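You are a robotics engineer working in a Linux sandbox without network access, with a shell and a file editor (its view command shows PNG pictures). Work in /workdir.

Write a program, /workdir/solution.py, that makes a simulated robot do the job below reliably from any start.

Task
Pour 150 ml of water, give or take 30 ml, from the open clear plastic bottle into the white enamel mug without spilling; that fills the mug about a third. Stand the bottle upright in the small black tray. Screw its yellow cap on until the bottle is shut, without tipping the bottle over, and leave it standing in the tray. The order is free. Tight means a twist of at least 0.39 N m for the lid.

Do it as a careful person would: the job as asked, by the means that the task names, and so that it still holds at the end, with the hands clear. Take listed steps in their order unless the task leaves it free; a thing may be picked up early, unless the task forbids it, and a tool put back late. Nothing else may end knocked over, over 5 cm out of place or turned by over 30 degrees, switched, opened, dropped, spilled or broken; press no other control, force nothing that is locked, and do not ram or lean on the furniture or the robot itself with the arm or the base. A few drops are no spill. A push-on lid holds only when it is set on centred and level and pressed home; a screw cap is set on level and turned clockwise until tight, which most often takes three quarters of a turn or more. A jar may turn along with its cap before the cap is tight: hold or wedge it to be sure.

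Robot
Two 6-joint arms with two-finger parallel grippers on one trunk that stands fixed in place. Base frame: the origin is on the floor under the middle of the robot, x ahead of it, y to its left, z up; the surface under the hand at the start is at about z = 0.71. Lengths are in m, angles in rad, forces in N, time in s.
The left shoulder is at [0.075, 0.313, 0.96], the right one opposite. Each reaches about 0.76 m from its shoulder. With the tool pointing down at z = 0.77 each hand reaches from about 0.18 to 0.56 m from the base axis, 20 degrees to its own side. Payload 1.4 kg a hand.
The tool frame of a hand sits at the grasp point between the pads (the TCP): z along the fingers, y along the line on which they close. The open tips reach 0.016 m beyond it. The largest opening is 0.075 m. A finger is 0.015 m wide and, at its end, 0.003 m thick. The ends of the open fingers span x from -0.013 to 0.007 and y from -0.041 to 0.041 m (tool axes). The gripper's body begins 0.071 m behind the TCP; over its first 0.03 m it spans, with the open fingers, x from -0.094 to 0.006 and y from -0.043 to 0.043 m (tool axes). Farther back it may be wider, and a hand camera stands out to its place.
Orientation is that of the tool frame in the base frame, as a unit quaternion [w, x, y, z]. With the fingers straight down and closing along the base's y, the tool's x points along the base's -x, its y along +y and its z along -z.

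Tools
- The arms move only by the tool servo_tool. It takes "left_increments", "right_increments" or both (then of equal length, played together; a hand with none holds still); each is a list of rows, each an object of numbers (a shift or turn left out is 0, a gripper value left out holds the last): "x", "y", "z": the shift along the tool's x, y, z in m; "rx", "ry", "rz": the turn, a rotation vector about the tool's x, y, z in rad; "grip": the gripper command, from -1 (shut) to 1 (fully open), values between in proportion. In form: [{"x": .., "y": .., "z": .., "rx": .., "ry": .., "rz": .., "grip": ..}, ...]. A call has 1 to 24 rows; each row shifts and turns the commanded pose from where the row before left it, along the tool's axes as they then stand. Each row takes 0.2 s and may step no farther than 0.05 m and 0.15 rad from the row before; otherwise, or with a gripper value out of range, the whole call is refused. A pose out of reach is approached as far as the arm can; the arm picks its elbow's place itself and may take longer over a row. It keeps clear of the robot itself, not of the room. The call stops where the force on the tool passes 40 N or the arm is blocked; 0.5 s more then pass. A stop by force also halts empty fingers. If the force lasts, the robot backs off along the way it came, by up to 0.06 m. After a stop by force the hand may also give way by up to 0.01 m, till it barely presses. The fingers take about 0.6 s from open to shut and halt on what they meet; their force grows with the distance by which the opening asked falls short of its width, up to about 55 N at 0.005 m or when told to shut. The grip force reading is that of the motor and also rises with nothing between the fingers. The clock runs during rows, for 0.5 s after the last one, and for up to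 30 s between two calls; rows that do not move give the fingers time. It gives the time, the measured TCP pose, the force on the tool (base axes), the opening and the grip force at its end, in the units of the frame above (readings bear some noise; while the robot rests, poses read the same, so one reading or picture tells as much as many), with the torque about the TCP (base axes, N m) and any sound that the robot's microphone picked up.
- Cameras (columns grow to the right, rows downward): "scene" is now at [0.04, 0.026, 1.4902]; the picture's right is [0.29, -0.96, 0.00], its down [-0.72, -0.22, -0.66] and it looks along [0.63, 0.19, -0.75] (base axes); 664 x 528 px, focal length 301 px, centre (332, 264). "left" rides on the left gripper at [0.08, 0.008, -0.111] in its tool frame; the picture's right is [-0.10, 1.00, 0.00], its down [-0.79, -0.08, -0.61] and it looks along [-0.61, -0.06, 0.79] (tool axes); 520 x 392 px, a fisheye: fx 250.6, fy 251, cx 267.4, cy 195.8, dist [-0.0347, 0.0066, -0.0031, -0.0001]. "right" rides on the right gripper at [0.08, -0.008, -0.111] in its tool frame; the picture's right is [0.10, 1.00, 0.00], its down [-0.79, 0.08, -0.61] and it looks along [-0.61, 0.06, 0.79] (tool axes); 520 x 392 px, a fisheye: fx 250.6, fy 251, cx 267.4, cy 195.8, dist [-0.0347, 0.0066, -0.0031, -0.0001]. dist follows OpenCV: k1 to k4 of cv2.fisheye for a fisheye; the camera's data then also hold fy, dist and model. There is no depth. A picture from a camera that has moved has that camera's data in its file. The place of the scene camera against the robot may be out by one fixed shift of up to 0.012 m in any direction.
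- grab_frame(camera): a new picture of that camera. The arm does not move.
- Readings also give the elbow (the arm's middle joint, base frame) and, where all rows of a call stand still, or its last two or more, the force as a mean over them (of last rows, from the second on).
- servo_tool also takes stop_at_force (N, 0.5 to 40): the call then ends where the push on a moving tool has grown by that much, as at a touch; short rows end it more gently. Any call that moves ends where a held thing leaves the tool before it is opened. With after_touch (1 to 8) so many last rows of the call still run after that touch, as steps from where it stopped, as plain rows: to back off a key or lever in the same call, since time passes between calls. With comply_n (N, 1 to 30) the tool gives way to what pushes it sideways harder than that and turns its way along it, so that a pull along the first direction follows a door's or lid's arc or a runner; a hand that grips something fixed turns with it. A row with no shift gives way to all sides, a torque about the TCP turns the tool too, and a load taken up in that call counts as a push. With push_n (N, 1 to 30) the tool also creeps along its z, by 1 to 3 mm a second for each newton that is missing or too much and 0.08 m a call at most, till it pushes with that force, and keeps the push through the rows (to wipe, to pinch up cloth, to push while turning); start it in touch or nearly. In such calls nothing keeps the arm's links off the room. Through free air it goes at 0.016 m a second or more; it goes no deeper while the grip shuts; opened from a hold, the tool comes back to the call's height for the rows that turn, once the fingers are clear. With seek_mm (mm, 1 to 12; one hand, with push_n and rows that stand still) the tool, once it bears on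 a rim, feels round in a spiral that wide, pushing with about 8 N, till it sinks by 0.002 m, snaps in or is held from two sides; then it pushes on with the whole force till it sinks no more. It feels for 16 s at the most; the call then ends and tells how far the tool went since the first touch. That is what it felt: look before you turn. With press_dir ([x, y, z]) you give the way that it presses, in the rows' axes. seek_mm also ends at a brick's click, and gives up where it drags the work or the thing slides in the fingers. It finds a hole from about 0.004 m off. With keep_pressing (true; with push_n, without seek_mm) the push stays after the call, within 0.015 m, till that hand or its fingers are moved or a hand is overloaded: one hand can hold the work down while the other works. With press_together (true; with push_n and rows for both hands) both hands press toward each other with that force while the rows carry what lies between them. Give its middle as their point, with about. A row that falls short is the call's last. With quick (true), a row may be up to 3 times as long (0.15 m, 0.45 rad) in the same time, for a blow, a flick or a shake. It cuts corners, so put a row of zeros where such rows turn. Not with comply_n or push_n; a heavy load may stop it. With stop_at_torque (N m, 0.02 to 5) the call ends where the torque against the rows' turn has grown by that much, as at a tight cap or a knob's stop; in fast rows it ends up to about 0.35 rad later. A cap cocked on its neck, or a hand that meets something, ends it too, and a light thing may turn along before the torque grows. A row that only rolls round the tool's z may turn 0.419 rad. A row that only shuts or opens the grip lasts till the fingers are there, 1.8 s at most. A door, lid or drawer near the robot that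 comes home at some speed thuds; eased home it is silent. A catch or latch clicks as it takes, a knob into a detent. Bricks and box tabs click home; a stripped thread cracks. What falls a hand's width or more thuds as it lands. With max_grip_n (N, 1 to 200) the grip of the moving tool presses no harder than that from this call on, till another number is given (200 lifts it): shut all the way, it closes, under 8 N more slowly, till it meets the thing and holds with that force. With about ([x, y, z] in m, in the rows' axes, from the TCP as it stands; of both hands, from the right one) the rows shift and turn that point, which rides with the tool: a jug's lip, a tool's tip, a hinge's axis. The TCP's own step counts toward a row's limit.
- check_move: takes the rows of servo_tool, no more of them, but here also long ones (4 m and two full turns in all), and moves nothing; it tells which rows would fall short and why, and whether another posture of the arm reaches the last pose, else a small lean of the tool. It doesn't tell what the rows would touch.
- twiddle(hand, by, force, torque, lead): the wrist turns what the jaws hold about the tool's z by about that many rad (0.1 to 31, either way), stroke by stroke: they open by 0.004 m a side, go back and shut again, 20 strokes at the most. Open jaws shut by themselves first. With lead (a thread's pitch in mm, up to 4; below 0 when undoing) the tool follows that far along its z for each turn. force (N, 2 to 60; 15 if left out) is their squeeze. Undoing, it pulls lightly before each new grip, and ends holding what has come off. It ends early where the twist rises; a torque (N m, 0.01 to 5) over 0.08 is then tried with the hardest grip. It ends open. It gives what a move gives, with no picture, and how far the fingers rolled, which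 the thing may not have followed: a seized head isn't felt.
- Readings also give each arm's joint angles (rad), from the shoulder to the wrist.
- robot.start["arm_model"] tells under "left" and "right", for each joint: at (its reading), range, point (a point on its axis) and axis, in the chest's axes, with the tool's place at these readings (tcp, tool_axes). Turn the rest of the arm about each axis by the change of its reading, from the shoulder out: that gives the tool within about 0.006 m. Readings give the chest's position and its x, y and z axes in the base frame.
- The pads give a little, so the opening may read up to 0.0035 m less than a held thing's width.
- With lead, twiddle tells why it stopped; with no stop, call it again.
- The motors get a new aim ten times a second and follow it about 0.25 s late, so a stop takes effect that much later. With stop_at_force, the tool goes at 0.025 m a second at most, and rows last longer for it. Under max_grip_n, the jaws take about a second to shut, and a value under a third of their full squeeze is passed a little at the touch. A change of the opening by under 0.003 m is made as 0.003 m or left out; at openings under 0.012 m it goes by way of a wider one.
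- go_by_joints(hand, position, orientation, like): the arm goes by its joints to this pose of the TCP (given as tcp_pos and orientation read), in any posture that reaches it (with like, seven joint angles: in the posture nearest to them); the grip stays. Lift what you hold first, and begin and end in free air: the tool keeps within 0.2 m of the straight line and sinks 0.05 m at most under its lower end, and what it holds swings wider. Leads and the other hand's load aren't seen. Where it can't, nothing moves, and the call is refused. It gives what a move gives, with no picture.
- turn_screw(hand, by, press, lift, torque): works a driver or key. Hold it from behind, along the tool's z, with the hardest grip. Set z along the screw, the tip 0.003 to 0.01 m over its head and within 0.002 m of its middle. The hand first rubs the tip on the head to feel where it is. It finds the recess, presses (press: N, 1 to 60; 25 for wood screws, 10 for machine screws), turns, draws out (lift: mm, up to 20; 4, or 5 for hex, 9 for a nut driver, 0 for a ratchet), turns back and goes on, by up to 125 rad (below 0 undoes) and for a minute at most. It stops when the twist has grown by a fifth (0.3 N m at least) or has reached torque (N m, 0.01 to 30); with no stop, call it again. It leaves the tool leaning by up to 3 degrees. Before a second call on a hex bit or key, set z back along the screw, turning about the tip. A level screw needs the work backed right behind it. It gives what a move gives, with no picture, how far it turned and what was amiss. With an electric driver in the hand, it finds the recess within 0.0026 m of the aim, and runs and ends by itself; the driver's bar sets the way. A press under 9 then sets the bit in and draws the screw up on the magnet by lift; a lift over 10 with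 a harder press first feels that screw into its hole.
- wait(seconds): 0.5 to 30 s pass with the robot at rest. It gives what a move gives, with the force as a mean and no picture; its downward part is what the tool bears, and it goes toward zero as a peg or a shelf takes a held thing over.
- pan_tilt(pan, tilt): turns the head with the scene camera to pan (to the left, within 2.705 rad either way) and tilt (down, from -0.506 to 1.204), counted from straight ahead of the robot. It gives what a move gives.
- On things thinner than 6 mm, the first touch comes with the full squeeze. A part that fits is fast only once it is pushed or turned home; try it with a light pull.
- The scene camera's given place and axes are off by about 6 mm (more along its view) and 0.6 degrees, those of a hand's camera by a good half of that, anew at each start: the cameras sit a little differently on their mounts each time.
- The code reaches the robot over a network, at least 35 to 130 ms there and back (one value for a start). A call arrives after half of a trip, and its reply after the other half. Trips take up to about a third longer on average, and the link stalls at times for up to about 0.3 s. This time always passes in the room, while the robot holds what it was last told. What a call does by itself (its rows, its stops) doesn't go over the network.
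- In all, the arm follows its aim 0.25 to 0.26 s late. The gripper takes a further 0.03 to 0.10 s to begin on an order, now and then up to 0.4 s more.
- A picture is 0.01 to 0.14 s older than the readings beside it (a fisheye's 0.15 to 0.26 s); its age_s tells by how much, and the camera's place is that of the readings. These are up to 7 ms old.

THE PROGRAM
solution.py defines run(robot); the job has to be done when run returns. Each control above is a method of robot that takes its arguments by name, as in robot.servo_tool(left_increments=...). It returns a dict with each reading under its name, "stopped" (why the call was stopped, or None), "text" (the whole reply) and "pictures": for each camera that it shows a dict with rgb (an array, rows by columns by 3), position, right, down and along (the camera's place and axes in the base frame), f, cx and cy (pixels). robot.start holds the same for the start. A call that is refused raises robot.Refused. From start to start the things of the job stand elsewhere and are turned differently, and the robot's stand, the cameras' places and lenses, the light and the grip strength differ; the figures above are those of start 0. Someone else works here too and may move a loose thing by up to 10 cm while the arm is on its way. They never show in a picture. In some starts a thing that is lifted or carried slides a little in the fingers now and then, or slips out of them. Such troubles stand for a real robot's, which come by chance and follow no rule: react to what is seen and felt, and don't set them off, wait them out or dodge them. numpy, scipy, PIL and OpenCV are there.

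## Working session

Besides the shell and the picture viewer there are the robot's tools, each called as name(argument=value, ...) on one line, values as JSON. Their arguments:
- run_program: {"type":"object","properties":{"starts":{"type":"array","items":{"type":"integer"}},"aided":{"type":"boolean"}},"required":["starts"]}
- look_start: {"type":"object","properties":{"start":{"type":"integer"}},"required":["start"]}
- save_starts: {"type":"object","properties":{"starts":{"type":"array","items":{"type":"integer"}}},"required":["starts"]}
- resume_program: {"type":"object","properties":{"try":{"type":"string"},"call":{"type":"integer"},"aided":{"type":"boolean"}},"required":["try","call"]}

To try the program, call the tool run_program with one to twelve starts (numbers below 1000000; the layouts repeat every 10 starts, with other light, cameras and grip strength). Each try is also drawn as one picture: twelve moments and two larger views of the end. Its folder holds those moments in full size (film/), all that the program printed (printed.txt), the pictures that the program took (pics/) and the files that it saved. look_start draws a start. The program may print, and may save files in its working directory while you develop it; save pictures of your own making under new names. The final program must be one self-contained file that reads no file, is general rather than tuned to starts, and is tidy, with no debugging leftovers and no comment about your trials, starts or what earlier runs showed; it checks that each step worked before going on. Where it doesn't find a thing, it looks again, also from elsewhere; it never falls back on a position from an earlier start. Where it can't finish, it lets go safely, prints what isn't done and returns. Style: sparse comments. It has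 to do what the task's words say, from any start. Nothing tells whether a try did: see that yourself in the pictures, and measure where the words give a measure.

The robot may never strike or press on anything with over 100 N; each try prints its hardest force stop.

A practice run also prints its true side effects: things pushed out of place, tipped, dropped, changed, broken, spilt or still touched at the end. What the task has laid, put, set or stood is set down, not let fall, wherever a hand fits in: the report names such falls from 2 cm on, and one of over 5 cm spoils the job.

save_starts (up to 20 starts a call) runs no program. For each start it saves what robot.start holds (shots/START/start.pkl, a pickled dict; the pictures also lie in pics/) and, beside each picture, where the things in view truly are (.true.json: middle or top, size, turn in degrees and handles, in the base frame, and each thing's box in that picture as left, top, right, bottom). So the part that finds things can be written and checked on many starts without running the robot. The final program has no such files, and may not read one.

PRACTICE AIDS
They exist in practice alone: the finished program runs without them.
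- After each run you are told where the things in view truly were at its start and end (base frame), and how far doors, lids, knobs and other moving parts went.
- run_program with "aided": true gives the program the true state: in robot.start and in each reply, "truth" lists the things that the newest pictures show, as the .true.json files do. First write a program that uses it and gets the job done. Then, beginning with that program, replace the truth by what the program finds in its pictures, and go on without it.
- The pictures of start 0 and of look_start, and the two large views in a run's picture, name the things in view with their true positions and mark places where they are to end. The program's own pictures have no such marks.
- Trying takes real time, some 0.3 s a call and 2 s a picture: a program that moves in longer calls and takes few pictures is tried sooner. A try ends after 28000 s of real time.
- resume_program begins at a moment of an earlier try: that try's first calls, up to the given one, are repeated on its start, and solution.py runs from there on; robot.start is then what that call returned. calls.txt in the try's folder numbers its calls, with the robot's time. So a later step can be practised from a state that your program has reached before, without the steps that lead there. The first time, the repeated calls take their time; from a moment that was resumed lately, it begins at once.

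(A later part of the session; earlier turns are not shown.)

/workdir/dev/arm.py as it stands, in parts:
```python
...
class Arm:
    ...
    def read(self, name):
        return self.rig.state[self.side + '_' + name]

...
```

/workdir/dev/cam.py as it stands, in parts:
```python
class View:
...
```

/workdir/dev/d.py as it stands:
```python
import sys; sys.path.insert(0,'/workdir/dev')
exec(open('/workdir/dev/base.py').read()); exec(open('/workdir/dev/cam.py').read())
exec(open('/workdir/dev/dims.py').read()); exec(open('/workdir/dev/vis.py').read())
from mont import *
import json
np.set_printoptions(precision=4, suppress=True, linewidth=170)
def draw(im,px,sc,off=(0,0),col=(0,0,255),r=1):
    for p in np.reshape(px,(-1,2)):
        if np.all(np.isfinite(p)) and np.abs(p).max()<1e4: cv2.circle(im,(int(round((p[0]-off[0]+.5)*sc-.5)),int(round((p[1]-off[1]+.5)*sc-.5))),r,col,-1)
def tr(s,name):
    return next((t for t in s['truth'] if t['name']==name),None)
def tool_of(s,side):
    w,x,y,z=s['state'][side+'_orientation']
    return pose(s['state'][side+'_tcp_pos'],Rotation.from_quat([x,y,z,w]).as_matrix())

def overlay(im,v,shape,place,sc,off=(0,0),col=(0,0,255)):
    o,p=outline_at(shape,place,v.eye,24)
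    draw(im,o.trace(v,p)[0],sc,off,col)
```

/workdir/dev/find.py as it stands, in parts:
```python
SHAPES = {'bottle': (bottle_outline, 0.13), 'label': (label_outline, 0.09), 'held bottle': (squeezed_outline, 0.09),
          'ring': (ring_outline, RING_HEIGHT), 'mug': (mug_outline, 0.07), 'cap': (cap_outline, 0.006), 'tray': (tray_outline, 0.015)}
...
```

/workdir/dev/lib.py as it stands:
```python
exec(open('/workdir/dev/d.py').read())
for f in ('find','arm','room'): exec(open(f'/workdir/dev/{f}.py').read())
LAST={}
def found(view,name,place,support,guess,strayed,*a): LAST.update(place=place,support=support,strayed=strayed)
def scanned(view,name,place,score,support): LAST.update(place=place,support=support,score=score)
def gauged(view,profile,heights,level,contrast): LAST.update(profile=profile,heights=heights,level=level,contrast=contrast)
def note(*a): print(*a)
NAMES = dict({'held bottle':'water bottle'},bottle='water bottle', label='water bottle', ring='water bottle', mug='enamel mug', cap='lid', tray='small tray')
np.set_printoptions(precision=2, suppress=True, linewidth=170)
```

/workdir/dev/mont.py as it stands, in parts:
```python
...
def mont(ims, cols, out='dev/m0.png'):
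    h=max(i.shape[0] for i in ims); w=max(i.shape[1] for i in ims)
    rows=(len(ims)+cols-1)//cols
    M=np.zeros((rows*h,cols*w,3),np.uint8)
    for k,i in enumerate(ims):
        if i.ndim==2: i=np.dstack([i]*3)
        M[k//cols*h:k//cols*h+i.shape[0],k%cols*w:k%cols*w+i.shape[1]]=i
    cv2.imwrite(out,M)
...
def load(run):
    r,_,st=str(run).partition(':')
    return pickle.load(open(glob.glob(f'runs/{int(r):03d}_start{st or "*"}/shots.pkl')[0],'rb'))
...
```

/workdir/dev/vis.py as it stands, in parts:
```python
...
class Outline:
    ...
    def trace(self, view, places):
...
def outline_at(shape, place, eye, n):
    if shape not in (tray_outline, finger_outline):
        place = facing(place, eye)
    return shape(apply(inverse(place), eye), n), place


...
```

View /workdir/runs/022_start0/film.png

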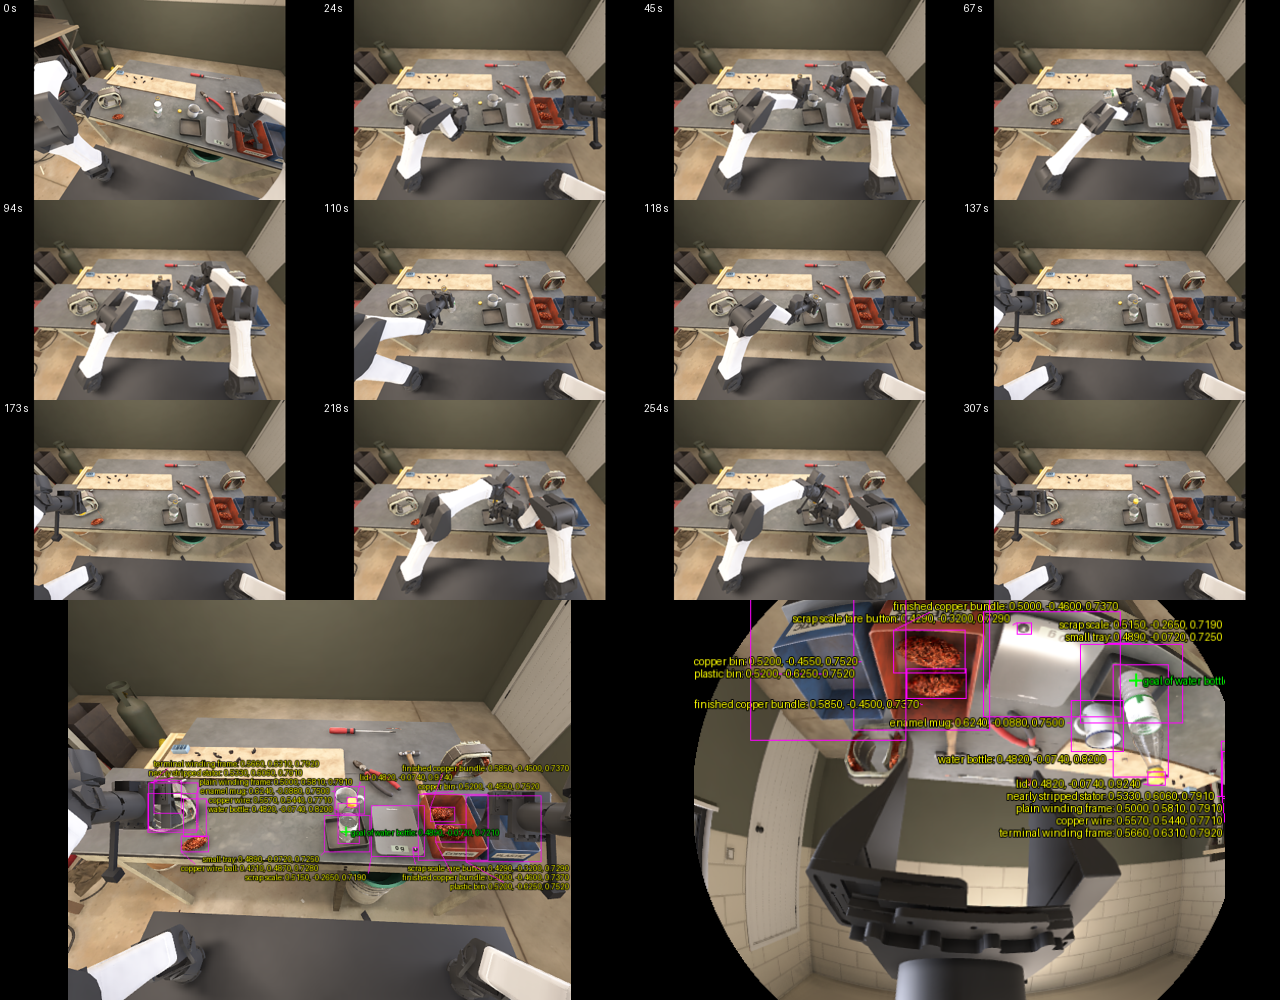

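```bash
cd /workdir; mkdir -p bak; cp -r dev/*.py dev/*.sh bak/ 2>/dev/null; git init -q . 2>/dev/null; printf 'runs\nshots\npics\nstart0\nbak\n*.png\n*.pkl\n' > .gitignore; git add -A >/dev/null 2>&1; git -c user.name=a -c user.email=a@b commit -qm "first full run" ; git log --oneline | head -2
```

```text
bash: git: command not found
bash: git: command not found
```

run_program(starts=[1,2,3,4,5,6], aided=true)

```text
start 1: the program crashed; ended at 53 s after 32 calls; force stops 0; side effects: water bottle is still touched; picture: runs/023_start1/film.png
truly, at the start (base frame, m): water bottle middle [0.521, 0.209, 0.816], turned -91.0 degrees; enamel mug middle [0.72, -0.045, 0.75], turned -90.0 degrees; small tray middle [0.523, 0.005, 0.725], turned 9.0 degrees; scrap scale tare button middle [0.479, -0.27, 0.729], slid to -0.0 (shut 0.0, open 0.002); finished copper bundle middle [0.55, -0.41, 0.737], turned -105.0 degrees; scrap scale middle [0.565, -0.215, 0.719], turned -90.0 degrees; copper bin middle [0.57, -0.405, 0.752], turned -90.0 degrees; finished copper bundle middle [0.635, -0.4, 0.737], turned -80.0 degrees; plastic bin middle [0.57, -0.575, 0.752], turned -90.0 degrees; copper wire ball middle [0.471, 0.537, 0.728], turned -62.0 degrees; plain winding frame middle [0.55, 0.631, 0.791], turned -53.0 degrees
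truly, at the end (base frame, m): water bottle middle [0.521, 0.006, 0.837], turned -119.0 degrees; enamel mug middle [0.72, -0.045, 0.75], turned -90.0 degrees; small tray middle [0.523, 0.005, 0.725], turned 9.0 degrees; lid middle [0.67, 0.08, 0.716], turned -90.0 degrees; scrap scale middle [0.565, -0.215, 0.719], turned -90.0 degrees; scrap scale tare button middle [0.479, -0.27, 0.729], slid to -0.0 (shut 0.0, open 0.002); pliers handle middle [0.819, -0.162, 0.721], turned to 0.0 degrees (shut 0.0, open 32.0); finished copper bundle middle [0.55, -0.41, 0.737], turned -105.0 degrees; copper bin middle [0.57, -0.405, 0.752], turned -90.0 degrees; combination pliers middle [0.865, -0.172, 0.72], turned -138.0 degrees; plastic bin middle [0.57, -0.575, 0.752], turned -90.0 degrees; finished copper bundle middle [0.635, -0.4, 0.737], turned -80.0 degrees
truly, parts that move: scrap scale tare button slides from 0 (shut) to 2 (open) mm: -0 at the start, -0 to -0 on the way, -0 at the end; pliers handle turns from 0 (shut) to 32 (open) degrees: 0 at the start, 0 to 0 on the way, 0 at the end
Traceback (most recent call last):
  File "solution.py", line 1252, in run
    job.fill_mug()
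    ~~~~~~~~~~~~^^
  File "solution.py", line 1040, in fill_mug
    self.take_bottle(arm)
    ~~~~~~~~~~~~~~~~^^^^^
  File "solution.py", line 1020, in take_bottle
    self.put_bottle_away()
    ~~~~~~~~~~~~~~~~~~~~^^
  File "solution.py", line 1028, in put_bottle_away
    self.stand_bottle()
    ~~~~~~~~~~~~~~~~~^^
  File "solution.py", line 997, in stand_bottle
    raise Trouble('cannot see the bottle over the tray')
<run_path>.Trouble: cannot see the bottle over the tray

start 2: the program crashed; ended at 47 s after 25 calls; force stops 0; side effects: water bottle is still touched; picture: runs/023_start2/film.png
truly, at the start (base frame, m): water bottle middle [0.524, 0.126, 0.816], turned 86.0 degrees; enamel mug middle [0.618, -0.137, 0.75], turned 88.0 degrees; small tray middle [0.473, -0.071, 0.725], turned -105.0 degrees; scrap scale tare button middle [0.429, -0.37, 0.729], slid to -0.0 (shut 0.0, open 0.002); scrap scale middle [0.515, -0.315, 0.719], turned -90.0 degrees; finished copper bundle middle [0.5, -0.51, 0.737], turned -105.0 degrees; copper bin middle [0.52, -0.505, 0.752], turned -90.0 degrees; finished copper bundle middle [0.585, -0.5, 0.737], turned -80.0 degrees; lid middle [0.62, -0.02, 0.716], turned -90.0 degrees; pliers handle middle [0.769, -0.262, 0.721], turned to 0.0 degrees (shut 0.0, open 32.0); plastic bin middle [0.52, -0.675, 0.752], turned -90.0 degrees; copper wire ball middle [0.421, 0.437, 0.728], turned -62.0 degrees; combination pliers middle [0.815, -0.272, 0.72], turned -138.0 degrees
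truly, at the end (base frame, m): water bottle middle [0.481, -0.075, 0.922], turned 68.0 degrees; enamel mug middle [0.618, -0.137, 0.75], turned 88.0 degrees; small tray middle [0.473, -0.071, 0.725], turned -105.0 degrees; lid middle [0.62, -0.02, 0.716], turned -90.0 degrees; scrap scale tare button middle [0.429, -0.37, 0.729], slid to -0.0 (shut 0.0, open 0.002); scrap scale middle [0.515, -0.315, 0.719], turned -90.0 degrees; finished copper bundle middle [0.5, -0.51, 0.737], turned -105.0 degrees; copper bin middle [0.52, -0.505, 0.752], turned -90.0 degrees; finished copper bundle middle [0.585, -0.5, 0.737], turned -80.0 degrees; pliers handle middle [0.769, -0.262, 0.721], turned to 0.0 degrees (shut 0.0, open 32.0); plastic bin middle [0.52, -0.675, 0.752], turned -90.0 degrees; combination pliers middle [0.815, -0.272, 0.72], turned -138.0 degrees
truly, parts that move: scrap scale tare button slides from 0 (shut) to 2 (open) mm: -0 at the start, -0 to -0 on the way, -0 at the end; pliers handle turns from 0 (shut) to 32 (open) degrees: 0 at the start, 0 to 0 on the way, 0 at the end
Traceback (most recent call last):
  File "solution.py", line 1252, in run
    job.fill_mug()
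    ~~~~~~~~~~~~^^
  File "solution.py", line 1040, in fill_mug
    self.take_bottle(arm)
    ~~~~~~~~~~~~~~~~^^^^^
  File "solution.py", line 1020, in take_bottle
    self.put_bottle_away()
    ~~~~~~~~~~~~~~~~~~~~^^
  File "solution.py", line 1028, in put_bottle_away
    self.stand_bottle()
    ~~~~~~~~~~~~~~~~~^^
  File "solution.py", line 997, in stand_bottle
    raise Trouble('cannot see the bottle over the tray')
<run_path>.Trouble: cannot see the bottle over the tray

start 3: the program ran to its end; ended at 303 s after 237 calls; force stops 0; side effects: none; picture: runs/023_start3/film.png
truly, at the start (base frame, m): water bottle middle [0.538, 0.203, 0.816], turned 133.0 degrees; enamel mug middle [0.687, -0.024, 0.75], turned -93.0 degrees; small tray middle [0.516, 0.005, 0.725], turned -34.0 degrees; scrap scale tare button middle [0.479, -0.27, 0.729], slid to -0.0 (shut 0.0, open 0.002); finished copper bundle middle [0.55, -0.41, 0.737], turned -105.0 degrees; scrap scale middle [0.565, -0.215, 0.719], turned -90.0 degrees; copper bin middle [0.57, -0.405, 0.752], turned -90.0 degrees; finished copper bundle middle [0.635, -0.4, 0.737], turned -80.0 degrees; plastic bin middle [0.57, -0.575, 0.752], turned -90.0 degrees
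truly, at the end (base frame, m): water bottle middle [0.52, -0.001, 0.82], turned 84.0 degrees; enamel mug middle [0.687, -0.024, 0.75], turned -93.0 degrees; small tray middle [0.517, 0.006, 0.725], turned -34.0 degrees; copper wire ball middle [0.471, 0.537, 0.728], turned -62.0 degrees; scrap scale tare button middle [0.479, -0.27, 0.729], slid to -0.0 (shut 0.0, open 0.002); finished copper bundle middle [0.55, -0.41, 0.737], turned -105.0 degrees; copper bin middle [0.57, -0.405, 0.752], turned -90.0 degrees; plain winding frame middle [0.55, 0.631, 0.791], turned -53.0 degrees; plastic bin middle [0.57, -0.575, 0.752], turned -90.0 degrees; finished copper bundle middle [0.635, -0.4, 0.737], turned -80.0 degrees; copper wire middle [0.607, 0.594, 0.771]; scrap scale middle [0.565, -0.215, 0.719], turned -90.0 degrees; nearly stripped stator middle [0.583, 0.656, 0.791], turned -53.0 degrees
truly, parts that move: scrap scale tare button slides from 0 (shut) to 2 (open) mm: -0 at the start, -0 to -0 on the way, -0 at the end; pliers handle turns from 0 (shut) to 32 (open) degrees: 0 at the start, 0 to 0 on the way, 0 at the end

start 4: the program crashed; ended at 55 s after 39 calls; force stops 0; side effects: water bottle is still touched; picture: runs/023_start4/film.png
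truly, at the start (base frame, m): water bottle middle [0.651, -0.007, 0.816], turned 175.0 degrees; enamel mug middle [0.72, -0.195, 0.75], turned -90.0 degrees; small tray middle [0.507, 0.011, 0.725], turned -1.0 degrees; copper wire ball middle [0.471, 0.387, 0.728], turned -62.0 degrees; plain winding frame middle [0.55, 0.481, 0.791], turned -53.0 degrees; nearly stripped stator middle [0.583, 0.506, 0.791], turned -53.0 degrees; copper wire middle [0.607, 0.443, 0.771]; scrap scale tare button middle [0.479, -0.42, 0.729], slid to -0.0 (shut 0.0, open 0.002); terminal winding frame middle [0.616, 0.531, 0.792], turned -53.0 degrees
truly, at the end (base frame, m): water bottle middle [0.503, 0.013, 0.837], turned -139.0 degrees; enamel mug middle [0.72, -0.195, 0.75], turned -90.0 degrees; small tray middle [0.507, 0.011, 0.725], turned -1.0 degrees; lid middle [0.67, -0.07, 0.716], turned -90.0 degrees; scrap scale tare button middle [0.479, -0.42, 0.729], slid to -0.0 (shut 0.0, open 0.002); scrap scale middle [0.565, -0.365, 0.719], turned -90.0 degrees; finished copper bundle middle [0.55, -0.56, 0.737], turned -105.0 degrees; copper wire ball middle [0.471, 0.387, 0.728], turned -62.0 degrees; copper bin middle [0.57, -0.555, 0.752], turned -90.0 degrees; finished copper bundle middle [0.635, -0.55, 0.737], turned -80.0 degrees
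truly, parts that move: scrap scale tare button slides from 0 (shut) to 2 (open) mm: -0 at the start, -0 to -0 on the way, -0 at the end; pliers handle turns from 0 (shut) to 32 (open) degrees: 0 at the start, 0 to 0 on the way, 0 at the end
Traceback (most recent call last):
  File "solution.py", line 1252, in run
    job.fill_mug()
    ~~~~~~~~~~~~^^
  File "solution.py", line 1040, in fill_mug
    self.take_bottle(arm)
    ~~~~~~~~~~~~~~~~^^^^^
  File "solution.py", line 1020, in take_bottle
    self.put_bottle_away()
    ~~~~~~~~~~~~~~~~~~~~^^
  File "solution.py", line 1028, in put_bottle_away
    self.stand_bottle()
    ~~~~~~~~~~~~~~~~~^^
  File "solution.py", line 997, in stand_bottle
    raise Trouble('cannot see the bottle over the tray')
<run_path>.Trouble: cannot see the bottle over the tray

start 5: the program crashed; ended at 50 s after 31 calls; force stops 0; side effects: water bottle is still touched; picture: runs/023_start5/film.png
truly, at the start (base frame, m): water bottle middle [0.547, 0.179, 0.816], turned -58.0 degrees; enamel mug middle [0.72, -0.145, 0.75], turned -90.0 degrees; small tray middle [0.527, 0.026, 0.725], turned -75.0 degrees; scrap scale tare button middle [0.479, -0.37, 0.729], slid to -0.0 (shut 0.0, open 0.002); scrap scale middle [0.565, -0.315, 0.719], turned -90.0 degrees; finished copper bundle middle [0.55, -0.51, 0.737], turned -105.0 degrees; copper bin middle [0.57, -0.505, 0.752], turned -90.0 degrees; finished copper bundle middle [0.635, -0.5, 0.737], turned -80.0 degrees; lid middle [0.67, -0.02, 0.716], turned -90.0 degrees; copper wire ball middle [0.471, 0.437, 0.728], turned -62.0 degrees; plastic bin middle [0.57, -0.675, 0.752], turned -90.0 degrees
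truly, at the end (base frame, m): water bottle middle [0.533, 0.037, 0.895], turned -93.0 degrees; enamel mug middle [0.72, -0.145, 0.75], turned -90.0 degrees; small tray middle [0.527, 0.026, 0.725], turned -75.0 degrees; lid middle [0.67, -0.02, 0.716], turned -90.0 degrees; scrap scale tare button middle [0.479, -0.37, 0.729], slid to -0.0 (shut 0.0, open 0.002); finished copper bundle middle [0.55, -0.51, 0.737], turned -105.0 degrees; scrap scale middle [0.565, -0.315, 0.719], turned -90.0 degrees; copper bin middle [0.57, -0.505, 0.752], turned -90.0 degrees; finished copper bundle middle [0.635, -0.5, 0.737], turned -80.0 degrees; pliers handle middle [0.819, -0.262, 0.721], turned to 0.0 degrees (shut 0.0, open 32.0); copper wire ball middle [0.471, 0.437, 0.728], turned -62.0 degrees
truly, parts that move: scrap scale tare button slides from 0 (shut) to 2 (open) mm: -0 at the start, -0 to -0 on the way, -0 at the end; pliers handle turns from 0 (shut) to 32 (open) degrees: 0 at the start, 0 to 0 on the way, 0 at the end
Traceback (most recent call last):
  File "solution.py", line 1252, in run
    job.fill_mug()
    ~~~~~~~~~~~~^^
  File "solution.py", line 1040, in fill_mug
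    self.take_bottle(arm)
    ~~~~~~~~~~~~~~~~^^^^^
  File "solution.py", line 1020, in take_bottle
    self.put_bottle_away()
    ~~~~~~~~~~~~~~~~~~~~^^
  File "solution.py", line 1028, in put_bottle_away
    self.stand_bottle()
    ~~~~~~~~~~~~~~~~~^^
  File "solution.py", line 997, in stand_bottle
    raise Trouble('cannot see the bottle over the tray')
<run_path>.Trouble: cannot see the bottle over the tray

start 6: the program crashed; ended at 107 s after 87 calls; force stops 0; side effects: water bottle is still touched; picture: runs/023_start6/film.png
truly, at the start (base frame, m): water bottle middle [0.453, 0.178, 0.816], turned -29.0 degrees; enamel mug middle [0.607, -0.116, 0.75], turned -77.0 degrees; small tray middle [0.486, 0.049, 0.725], turned -175.0 degrees; scrap scale tare button middle [0.429, -0.37, 0.729], slid to -0.0 (shut 0.0, open 0.002); scrap scale middle [0.515, -0.315, 0.719], turned -90.0 degrees; finished copper bundle middle [0.5, -0.51, 0.737], turned -105.0 degrees; copper bin middle [0.52, -0.505, 0.752], turned -90.0 degrees; finished copper bundle middle [0.585, -0.5, 0.737], turned -80.0 degrees; copper wire ball middle [0.421, 0.437, 0.728], turned -62.0 degrees; plain winding frame middle [0.5, 0.531, 0.791], turned -53.0 degrees; nearly stripped stator middle [0.533, 0.556, 0.791], turned -53.0 degrees; lid middle [0.62, -0.02, 0.716], turned -90.0 degrees; pliers handle middle [0.769, -0.262, 0.721], turned to 0.0 degrees (shut 0.0, open 32.0); terminal winding frame middle [0.566, 0.581, 0.792], turned -53.0 degrees; copper wire middle [0.557, 0.494, 0.771]; plastic bin middle [0.52, -0.675, 0.752], turned -90.0 degrees
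truly, at the end (base frame, m): water bottle middle [0.502, 0.065, 0.905], turned -57.0 degrees; enamel mug middle [0.607, -0.116, 0.75], turned -77.0 degrees; small tray middle [0.486, 0.049, 0.725], turned -175.0 degrees; lid middle [0.62, -0.02, 0.716], turned -90.0 degrees; scrap scale tare button middle [0.429, -0.37, 0.729], slid to -0.0 (shut 0.0, open 0.002); finished copper bundle middle [0.5, -0.51, 0.737], turned -105.0 degrees; copper bin middle [0.52, -0.505, 0.752], turned -90.0 degrees; scrap scale middle [0.515, -0.315, 0.719], turned -90.0 degrees; finished copper bundle middle [0.585, -0.5, 0.737], turned -80.0 degrees; copper wire ball middle [0.421, 0.437, 0.728], turned -62.0 degrees; plastic bin middle [0.52, -0.675, 0.752], turned -90.0 degrees; pliers handle middle [0.769, -0.262, 0.721], turned to 0.0 degrees (shut 0.0, open 32.0)
truly, parts that move: scrap scale tare button slides from 0 (shut) to 2 (open) mm: -0 at the start, -0 to -0 on the way, -0 at the end; pliers handle turns from 0 (shut) to 32 (open) degrees: 0 at the start, 0 to 0 on the way, 0 at the end
Traceback (most recent call last):
  File "solution.py", line 1253, in run
    job.close_bottle()
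    ~~~~~~~~~~~~~~~~^^
  File "solution.py", line 1161, in close_bottle
    self.fetch_cap()
    ~~~~~~~~~~~~~~^^
  File "solution.py", line 1115, in fetch_cap
    self.take_bottle(self.other(arm))
    ~~~~~~~~~~~~~~~~^^^^^^^^^^^^^^^^^
  File "solution.py", line 1020, in take_bottle
    self.put_bottle_away()
    ~~~~~~~~~~~~~~~~~~~~^^
  File "solution.py", line 1028, in put_bottle_away
    self.stand_bottle()
    ~~~~~~~~~~~~~~~~~^^
  File "solution.py", line 997, in stand_bottle
    raise Trouble('cannot see the bottle over the tray')
<run_path>.Trouble: cannot see the bottle over the tray
```

```bash
cd /workdir; for k in 1 2 4 5 6; do echo == $k; tail -n 5 runs/023_start$k/log.txt | sed 's/  */ /g' | cut -c1-170; done; cat > dev/last.py <<'E'
exec(open('/workdir/dev/lib.py').read())
# last.py "RUN:START[:IDX] ..." cols size [name|full] [raw]
cols=int(sys.argv[2]); size=int(sys.argv[3]); only=sys.argv[4] if len(sys.argv)>4 else None; raw=len(sys.argv)>5; ims=[]
for w in sys.argv[1].split():
    p=w.split(':'); S=load(':'.join(p[:2]))
    for i in (map(int,p[2].split(',')) if len(p)>2 else [-1]):
        s=S[i]; v=View(s['pic'],s.get('place')); fits=[f for f in s['fits'] if only in (None,'full',f[0])]
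        if fits and only!='full':
            px=np.concatenate([o.trace(v,q)[0] for o,q in (outline_at(SHAPES[f[0]][0],f[1],v.eye,24) for f in fits)])
            lo,hi=px.min(0),px.max(0); h=max(hi-lo)*.6+10; c=(lo+hi)/2; off=np.maximum(c-h,0).astype(int); crop=(*off,*(off+int(2*h))); sc=size/int(2*h)
        else: off=(0,0); crop=None; sc=size/v.rgb.shape[1]
        im=bgr(s,sc,crop,f"{p[0]}:{p[1]}:{i%len(S)} {s['camera']} {s['tag']}")
        if not raw:
            for f in fits: overlay(im,v,SHAPES[f[0]][0],f[1],sc,off)
        ims.append(im)
mont(ims,cols)
E
python3 dev/last.py "023:1 023:2 023:4 023:5 023:6" 3 500
```

```text
== 1
[51s c30 p8] ring [517.87 9.46 963.23] moved [-1.87 -1.66 0.04] sup [0.51] stray 0.1
[51s c30 p8] tray [520.31 15.07 725.06] moved [0.76 2.74 0.06] sup [0.17 0.08 0.75 0.55] stray 0.3
[51s c30 p8] over tray left [542.9 3.1 871.4] err [-0.01 -0.83 0.97] W 4.50 lead 33 w 0.0574 [-2.41 -1.69 50.99] [-21.74 3.11 0. ] ('true', [0.519, 0.004, 0.871], 2)
[52s c32 p9] ring [518.5 13.03 929.18] moved [-0.31 1.69 0.03] sup [0.57] stray 0.0
[52s c32 p9] tray [520.69 12.14 724.98] moved [ 1.14 -0.19 -0.02] sup [0. 0.08 0.62 0.46] stray 0.1
== 2
[39s c21 p4] held bottle [474.39 217.35 919.6 ] moved [ 1.64 -0.74 -12.44] sup [0.98 0.83 0.6 ] stray 1.0
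[40s c23 p5] scan tray [486.06 -74.77] score 0.34 [0.53 1. 0.54 1. ] err [13.06 -3.77]
[40s c23 p5] scan mug [ 633.68 -159.81] score 0.49 [0.54 0.69 0.86] err [ 15.68 -22.81]
[47s c25 p6] ring [ 493.27 -79.97 1015.31] moved [ 7.9 -4.75 0.08] sup [0.68] stray 0.2
[47s c25 p6] tray [486.63 -72.16 725.08] moved [0.57 2.61 0.08] sup [0. 0.34 0.47 0.04] stray 0.3
== 4
[54s c37 p8] ring [514.37 19.25 963.32] moved [-1.12 0.51 0.03] sup [0.68] stray 0.0
[54s c37 p8] tray [516.86 17.53 724.91] moved [-0.32 -0.97 -0.09] sup [0.09 0.17 0.96 0.5 ] stray 0.1
[54s c37 p8] over tray left [519.4 8. 873.1] err [-2.1 0.15 1.06] W 4.12 lead 34 w 0.0587 [-3.72 0.49 51.09] [ 1.47 13.04 0. ] ('true', [0.5, 0.014, 0.871], 2)
[55s c39 p9] ring [517.35 18.33 928.4 ] moved [-0.01 -0.94 0.05] sup [0.7] stray 0.0
[55s c39 p9] tray [516.39 17.69 724.92] moved [-0.78 -0.81 -0.08] sup [0.03 0.11 0.95 0.5 ] stray 0.1
== 5
[40s c24 p4] lifted left [525.4 185.9 941.3] err [-0.86 0.25 1.7 ] W 4.08 lead 28 w 0.0573 ('true', [0.547, 0.179, 0.816], 0)
[42s c27 p5] held bottle [460.7 217.37 932.04] moved [-13.05 2.64 -0.7 ] sup [0.71 1. 0.8 ] stray 1.1
[44s c29 p6] scan tray [524.96 30.73] score 0.37 [0.14 0.99 0.96 0.97] err [-2.04 4.73]
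[44s c29 p6] scan mug [ 722.36 -127.25] score 0.38 [0.49 0.45 0.86] err [ 2.36 17.75]
[49s c31 p7] ring [ 535.34 54.75 1011.23] moved [12.44 22.93 0.01] sup [0.17] stray 0.7
== 6
[94s c80 p27] cap plans [(np.float64(-0.013), 0, False), (np.float64(-0.011), 0, True), (np.float64(-0.019), 1, False), (np.float64(-0.017), 1, True)]
[100s c83 p28] held bottle [471.15 215.06 930.36] moved [-0.17 -0.06 -0.16] sup [0.96 1. 0.73] stray 0.0
[102s c85 p29] scan tray [504.24 59.4 ] score 0.28 [1. 0.42 1. 0.5 ] err [18.24 10.4 ]
[102s c85 p29] scan mug [623.78 -90.74] score 0.53 [0.69 0.65 0.83] err [16.78 25.26]
[107s c87 p30] ring [ 535.93 85.74 1010.71] moved [32.72 26.33 0.03] sup [0.13] stray 0.9
```

View /workdir/dev/m0.png

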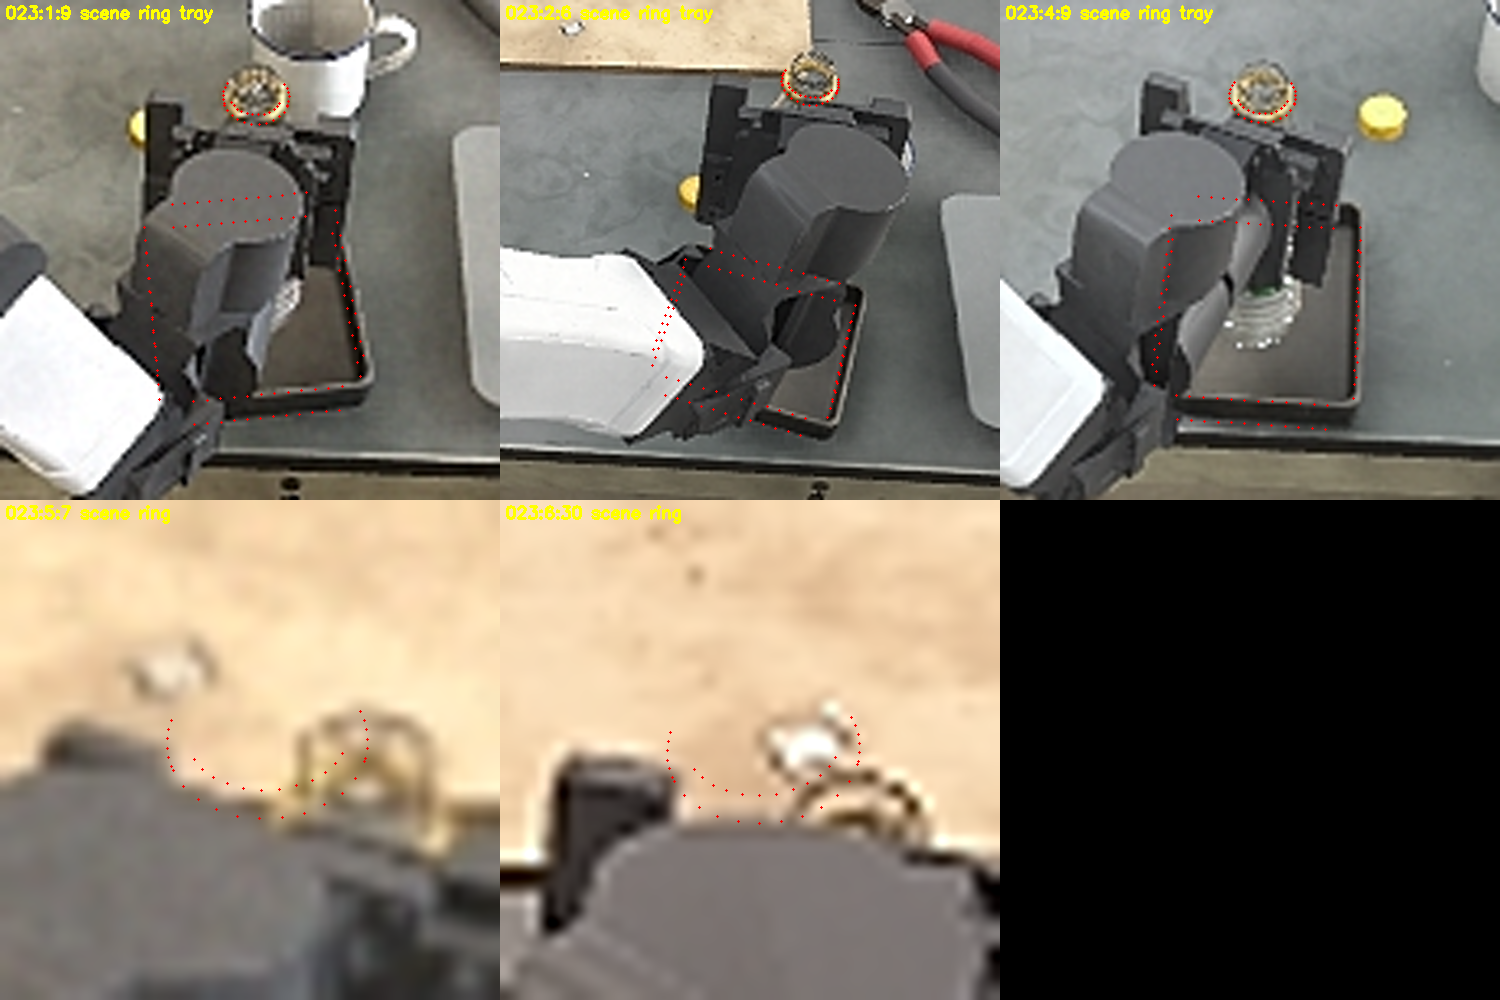

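```bash
cd /workdir; for k in 1 2 3 4 5 6; do echo == $k; grep -vE "tilt|level|volume|screw |  mug |  tray " runs/023_start$k/log.txt | sed 's/  */ /g; s/np.float64//g' | cut -c1-175 | head -n 22; done
```

```text
== 1
 mount left [ 4.76 -0.53 1.29] [0.85 0.82 0.84 0.74]
 mount right [ 2.89 0.57 -3.79] [1. 1. 0.18 0.78]
[8s c4 p0] scan tray [519.44 12.44] score 0.47 [1. 0.22 1. 0.83] err [-3.56 7.44]
[8s c4 p0] scan bottle [520.12 218.11] score 0.62 [0.89 0.74 0.74 0.82] err [-0.88 9.11]
[8s c4 p0] scan mug [719.03 -21.3 ] score 0.47 [0.66 0.57 0.85] err [-0.97 23.7 ]
[8s c4 p0] plans [('left', (0.028), (-0.006)), ('right', (-0.007), (0.008))]
[22s c8 p1] mount left [ 4.62 -0.5 1.09] [0.57 1. 1. 1. ]
[22s c8 p1] bottle [524.85 207.68 831.32] moved [ 4.72 -10.42 -8.68] sup [0.45 0.63 0.97 0.94] stray 0.3
[25s c11 p2] bottle [526.24 209.36 834.49] moved [1.39 1.67 3.18] sup [0.59 0.59 0.72 0.72] stray 0.2
[30s c15 p3] label [539.41 211.47 797.42] moved [13.94 1.46 2.91] sup [0.6 0.39 0.48] stray 1.4
[33s c18 p4] label [536.76 211.73 797.64] moved [-2.65 0.26 0.23] sup [0.74 0.25 0.51] stray 0.3
[35s c19 p4] gripped left [542.8 214.4 814.1] err [-0.85 2.24 -1.25] W 0.18 lead 4 w 0.0574 ('true', [0.521, 0.209, 0.816], 0)
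[38s c21 p4] lifted left [512.3 220.2 916.6] err [-0.96 0.57 2.5 ] W 4.29 lead 25 w 0.0574 ('true', [0.521, 0.209, 0.816], 0)
[41s c24 p5] held bottle [475.67 217.08 932.55] moved [ 2.53 2.45 -0.4 ] sup [0.58 0.37 0.23] stray 0.2
[43s c26 p6] scan tray [519.55 12.32] score 0.46 [1. 0.26 1. 0.83] err [-3.45 7.32]
[43s c26 p6] scan mug [719.1 -21.31] score 0.47 [0.66 0.55 0.87] err [-0.9 23.69]
[48s c28 p7] ring [ 499.02 16.73 1014.4 ] moved [-19.87 4.77 -0.02] sup [0.5] stray 0.6
[48s c28 p7] over tray left [523. 7.8 922.7] err [-0.04 -0.9 5.77] W 4.15 lead 35 w 0.0574 [-18.37 6.28 102.23] [-19.87 4.77 -0. ] ('true', [0.5, 0.011, 0.922], 2)
[51s c30 p8] ring [517.87 9.46 963.23] moved [-1.87 -1.66 0.04] sup [0.51] stray 0.1
[51s c30 p8] over tray left [542.9 3.1 871.4] err [-0.01 -0.83 0.97] W 4.50 lead 33 w 0.0574 [-2.41 -1.69 50.99] [-21.74 3.11 0. ] ('true', [0.519, 0.004, 0.871], 2)
[52s c32 p9] ring [518.5 13.03 929.18] moved [-0.31 1.69 0.03] sup [0.57] stray 0.0
== 2
 mount left [ 4.24 2.87 -6.23] [1. 1. 1. 1.]
 mount right [-1.05 1.04 -0.88] [0.64 1. 0.92 0.7 ]
[9s c4 p0] scan tray [486.05 -74.82] score 0.34 [0.52 1. 0.58 1. ] err [13.05 -3.82]
[9s c4 p0] scan bottle [541.87 126.33] score 0.42 [0.93 0.16 0.9 0.67] err [17.87 0.33]
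[9s c4 p0] scan mug [ 633.75 -159.63] score 0.50 [0.57 0.69 0.87] err [ 15.75 -22.63]
[9s c4 p0] plans [('left', (0.028), (-0.006)), ('right', (0.008), (0.02))]
[23s c8 p1] bottle [527.88 124.25 832.53] moved [-13.99 -2.08 -7.47] sup [0.63 1. 1. 0.96] stray 0.3
[26s c11 p2] bottle [529.44 125.11 834.07] moved [1.56 0.86 1.54] sup [0.55 1. 0.78 0.62] stray 0.1
[30s c15 p3] label [528.57 124.66 795.37] moved [-0.51 0.3 1.3 ] sup [0.84 1. 0.65] stray 0.1
[32s c16 p3] gripped left [534.9 125.3 812. ] err [ 1.7 -0.01 -0.02] W 0.46 lead 5 w 0.059 ('true', [0.524, 0.126, 0.816], 0)
[36s c18 p3] lifted left [506.6 135.9 912.4] err [-0.15 0.23 0.4 ] W 4.39 lead 28 w 0.0579 ('true', [0.524, 0.126, 0.816], 0)
[39s c21 p4] held bottle [474.39 217.35 919.6 ] moved [ 1.64 -0.74 -12.44] sup [0.98 0.83 0.6 ] stray 1.0
[40s c23 p5] scan tray [486.06 -74.77] score 0.34 [0.53 1. 0.54 1. ] err [13.06 -3.77]
[40s c23 p5] scan mug [ 633.68 -159.81] score 0.49 [0.54 0.69 0.86] err [ 15.68 -22.81]
[47s c25 p6] ring [ 493.27 -79.97 1015.31] moved [ 7.9 -4.75 0.08] sup [0.68] stray 0.2
== 3
 mount left [-4.87 -0.96 1.73] [1. 1. 0.48 0.77]
 mount right [-3.83 -2.31 0.67] [1. 1. 0.46 0.32]
[9s c4 p0] scan tray [530.44 -0.54] score 0.47 [0.94 0.48 1. 0.46] err [14.44 -5.54]
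[9s c4 p0] scan bottle [560.87 201.64] score 0.44 [0.79 0.12 0.85 0.6 ] err [22.87 -1.36]
[9s c4 p0] scan mug [709.51 -17.14] score 0.44 [0.42 0.45 0.89] err [22.51 6.86]
[9s c4 p0] plans [('left', (0.028), (-0.001)), ('right', (-0.011), (0.01))]
[22s c8 p1] mount left [-4.85 -1.02 1.34] [0.66 1. 1. 1. ]
[22s c8 p1] bottle [537.19 197.02 841.08] moved [-23.68 -4.62 1.08] sup [0.46 1. 0.96 0.96] stray 0.6
[26s c11 p2] bottle [538.43 199.65 842.51] moved [1.23 2.63 1.43] sup [0.63 0.99 0.78 0.74] stray 0.2
[30s c15 p3] label [538.28 203.08 802.4 ] moved [-0.33 2.26 -0.12] sup [0.83 0.9 0.63] stray 0.2
[32s c16 p3] gripped left [542.4 203.6 817.9] err [ 0.06 2.1 -2.67] W 0.45 lead 2 w 0.0598 ('true', [0.538, 0.203, 0.816], 0)
[36s c18 p3] lifted left [512.2 208.1 919.1] err [-0.78 -1.37 1.2 ] W 4.34 lead 26 w 0.0597 ('true', [0.538, 0.203, 0.816], 0)
[47s c23 p4] mount right [-3.79 -2.42 -0.09] [0.85 0.26 0.02 1. ]
[52s c26 p5] held bottle [647.71 88.78 905.4 ] moved [-0.49 -0.17 -0.31] sup [0.93 0.94 0.77] stray 0.0
[55s c29 p6] held bottle [645.42 101.22 898.93] moved [-0.29 0.12 -0.15] sup [0.73 0.93 0.87] stray 0.0
[57s c31 p7] mount right [-3.74 -2.34 0.26] [0.86 0.5 0.04 1. ]
[94s c94 p38] mount right [-3.77 -2.36 0.18] [0.87 0.43 0.01 1. ]
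[109s c100 p39] scan tray [530.26 -0.56] score 0.45 [0.86 0.48 1. 0.46] err [14.26 -5.56]
[109s c100 p39] scan mug [708.79 -17.15] score 0.44 [0.39 0.39 0.9 ] err [21.79 6.85]
[109s c100 p39] scan cap [693.97 75.5 ] score 0.79 [0.96 0.99 0.85] err [23.97 -4.5 ]
[109s c100 p39] cap plans [((0.01), 0, False), ((0.002), 0, True), ((-0.074), 1, False), ((-0.076), 1, True)]
[114s c103 p40] held bottle [470.86 216.61 929.72] moved [-0.15 -0.12 -0.01] sup [0.64 0.98 0.66] stray 0.0
== 4
 mount left [0.64 2.17 0.46] [1. 1. 1. 1.]
 mount right [-1.75 2.37 0.5 ] [0.93 1. 1. 0.98]
[8s c4 p0] scan tray [517.13 18.69] score 0.37 [1. 0.36 1. 0.5 ] err [10.13 7.69]
[8s c4 p0] scan bottle [666.2 0.97] score 0.44 [0.46 0.24 0.76 0.77] err [15.2 7.97]
[8s c4 p0] scan mug [ 734.89 -173.62] score 0.57 [0.62 0.65 0.95] err [14.89 21.38]
[8s c4 p0] plans [('left', (-0.002), (-0.084)), ('right', (-0.002), (0.019))]
[19s c7 p1] bottle [652.56 -9.32 835.81] moved [-13.64 -10.29 -4.19] sup [0.69 0.54 1. 0.7 ] stray 0.3
[22s c10 p2] bottle [654.55 -9.78 836.48] moved [ 1.98 -0.46 0.67] sup [0.75 0.66 0.94 0.68] stray 0.1
[29s c17 p3] label [654.46 -21.38 799.13] moved [ 1.13 -10.93 2.63] sup [0.55 0.17 0.5 ] stray 1.1
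[33s c22 p4] label [654.74 -20.97 800.68] moved [0.28 0.41 1.54] sup [0.65 0.21 0.53] stray 0.2
[37s c26 p4] gripped left [660.1 -22. 820. ] err [3.53 2.61 1.34] W 0.13 lead 10 w 0.0588 ('true', [0.651, -0.007, 0.816], 0)
[40s c28 p4] lifted left [630.9 -10.6 921.2] err [-2.77 -2.78 1.2 ] W 4.04 lead 49 w 0.0587 ('true', [0.651, -0.007, 0.816], 0)
[44s c31 p5] held bottle [467.69 214.58 932.85] moved [-2.92 -3.46 0.62] sup [0.55 0.19 0.48] stray 0.3
[46s c33 p6] scan tray [517.18 18.5 ] score 0.39 [1. 0.38 1. 0.5 ] err [10.18 7.5 ]
[46s c33 p6] scan mug [ 734.95 -173.61] score 0.56 [0.61 0.64 0.95] err [14.95 21.39]
[52s c35 p7] ring [ 517.51 32.24 1013.83] moved [ 2.58 12.53 0.01] sup [0.58] stray 0.4
[52s c35 p7] over tray left [522.5 20.9 923.7] err [-1.58 0.52 5.16] W 3.90 lead 39 w 0.0587 [ 1.53 12.31 101.62] [ 2.58 12.53 0. ] ('true', [0.503, 0.026, 0.923], 1)
[54s c37 p8] ring [514.37 19.25 963.32] moved [-1.12 0.51 0.03] sup [0.68] stray 0.0
[54s c37 p8] over tray left [519.4 8. 873.1] err [-2.1 0.15 1.06] W 4.12 lead 34 w 0.0587 [-3.72 0.49 51.09] [ 1.47 13.04 0. ] ('true', [0.5, 0.014, 0.871], 2)
[55s c39 p9] ring [517.35 18.33 928.4 ] moved [-0.01 -0.94 0.05] sup [0.7] stray 0.0
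== 5
 mount left [ 4.01 3.48 -8.35] [1. 1. 0.85 0.54]
 mount right [-1.3 1.75 -0.45] [0.92 1. 0.53 1. ]
[9s c4 p0] scan tray [525.05 30.77] score 0.41 [0.08 1. 0.96 0.98] err [-1.95 4.77]
[9s c4 p0] scan bottle [548.73 185.2 ] score 0.58 [0.67 0.41 0.83 0.68] err [1.73 6.2 ]
[9s c4 p0] scan mug [ 722.51 -127.05] score 0.38 [0.52 0.43 0.87] err [ 2.51 17.95]
[9s c4 p0] plans [('left', (0.028), (-0.02)), ('right', (-0.005), (0.019))]
[22s c8 p1] mount left [ 4.02 3.45 -8.45] [0.68 1. 1. 1. ]
[22s c8 p1] bottle [535.94 169.7 860.77] moved [-12.79 -15.5 20.77] sup [0.36 0.73 0.93 0.95] stray 0.5
[25s c11 p2] bottle [534.76 175.49 861. ] moved [-1.18 5.79 0.23] sup [0.73 0.83 0.84 0.84] stray 0.4
[30s c15 p3] label [537.08 176.04 818.82] moved [-0.63 2.53 -2.33] sup [0.82 1. 0.75] stray 0.3
[32s c18 p4] label [551.75 175.28 821.22] moved [14.67 -0.77 2.4 ] sup [0.82 0.39 0.49] stray 1.5
[36s c22 p4] gripped left [555.4 178.5 839.6] err [0.8 1.74 0.22] W -0.06 lead 5 w 0.0573 ('true', [0.547, 0.179, 0.816], 0)
[40s c24 p4] lifted left [525.4 185.9 941.3] err [-0.86 0.25 1.7 ] W 4.08 lead 28 w 0.0573 ('true', [0.547, 0.179, 0.816], 0)
[42s c27 p5] held bottle [460.7 217.37 932.04] moved [-13.05 2.64 -0.7 ] sup [0.71 1. 0.8 ] stray 1.1
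[44s c29 p6] scan tray [524.96 30.73] score 0.37 [0.14 0.99 0.96 0.97] err [-2.04 4.73]
[44s c29 p6] scan mug [ 722.36 -127.25] score 0.38 [0.49 0.45 0.86] err [ 2.36 17.75]
[49s c31 p7] ring [ 535.34 54.75 1011.23] moved [12.44 22.93 0.01] sup [0.17] stray 0.7
== 6
 mount left [ 0.96 3.15 -4.22] [0.97 1. 1. 1. ]
 mount right [-0.63 2.62 -2.73] [0.93 1. 1. 0.91]
[8s c4 p0] scan tray [504.22 61.23] score 0.28 [1. 0.33 1. 0.83] err [18.22 12.23]
[8s c4 p0] scan bottle [470.99 189.48] score 0.60 [0.85 0.72 0.83 0.66] err [17.99 11.48]
[8s c4 p0] scan mug [624.11 -91.23] score 0.54 [0.66 0.69 0.85] err [17.11 24.77]
[8s c4 p0] plans [('left', (0.027), (0.019)), ('right', (0.009), (0.02))]
[22s c8 p1] bottle [448.8 174.75 849.45] moved [-22.2 -14.72 9.45] sup [0.49 0.87 0.97 0.75] stray 0.6
[25s c11 p2] bottle [446.48 177.38 847.2 ] moved [-2.32 2.62 -2.25] sup [0.57 0.89 0.85 0.78] stray 0.2
[29s c15 p3] label [449.19 173.39 806.47] moved [ 0.43 -0.8 -0.93] sup [0.81 1. 0.65] stray 0.1
[33s c20 p4] label [457.05 173.61 807.82] moved [7.86 0.22 1.35] sup [0.82 0.15 0.43] stray 0.8
[37s c24 p4] gripped left [459.5 176.2 824.9] err [-0.76 0.17 -0.91] W -0.06 lead 2 w 0.0583 ('true', [0.453, 0.178, 0.816], 0)
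[41s c26 p4] lifted left [427.9 185.2 925.7] err [-2.94 0.12 0.8 ] W 4.54 lead 21 w 0.0583 ('true', [0.453, 0.178, 0.816], 0)
[55s c33 p6] held bottle [582.35 -4.73 900.19] moved [-7.31 -0.49 0.23] sup [0.97 0.33 0.12] stray 0.6
[59s c36 p7] held bottle [567.82 21.54 902.53] moved [-3.75 1.11 -2.01] sup [0.88 0.96 0.62] stray 0.3
[94s c80 p27] scan tray [504.02 62.03] score 0.28 [1. 0.26 1. 0.69] err [18.02 13.03]
[94s c80 p27] scan mug [623.77 -90.83] score 0.53 [0.66 0.65 0.83] err [16.77 25.17]
[94s c80 p27] scan cap [642.22 -8.5 ] score 0.78 [0.98 0.98 0.81] err [22.22 11.5 ]
[94s c80 p27] cap plans [((-0.013), 0, False), ((-0.011), 0, True), ((-0.019), 1, False), ((-0.017), 1, True)]
[100s c83 p28] held bottle [471.15 215.06 930.36] moved [-0.17 -0.06 -0.16] sup [0.96 1. 0.73] stray 0.0
[102s c85 p29] scan tray [504.24 59.4 ] score 0.28 [1. 0.42 1. 0.5 ] err [18.24 10.4 ]
[102s c85 p29] scan mug [623.78 -90.74] score 0.53 [0.69 0.65 0.83] err [16.78 25.26]
[107s c87 p30] ring [ 535.93 85.74 1010.71] moved [32.72 26.33 0.03] sup [0.13] stray 0.9
```

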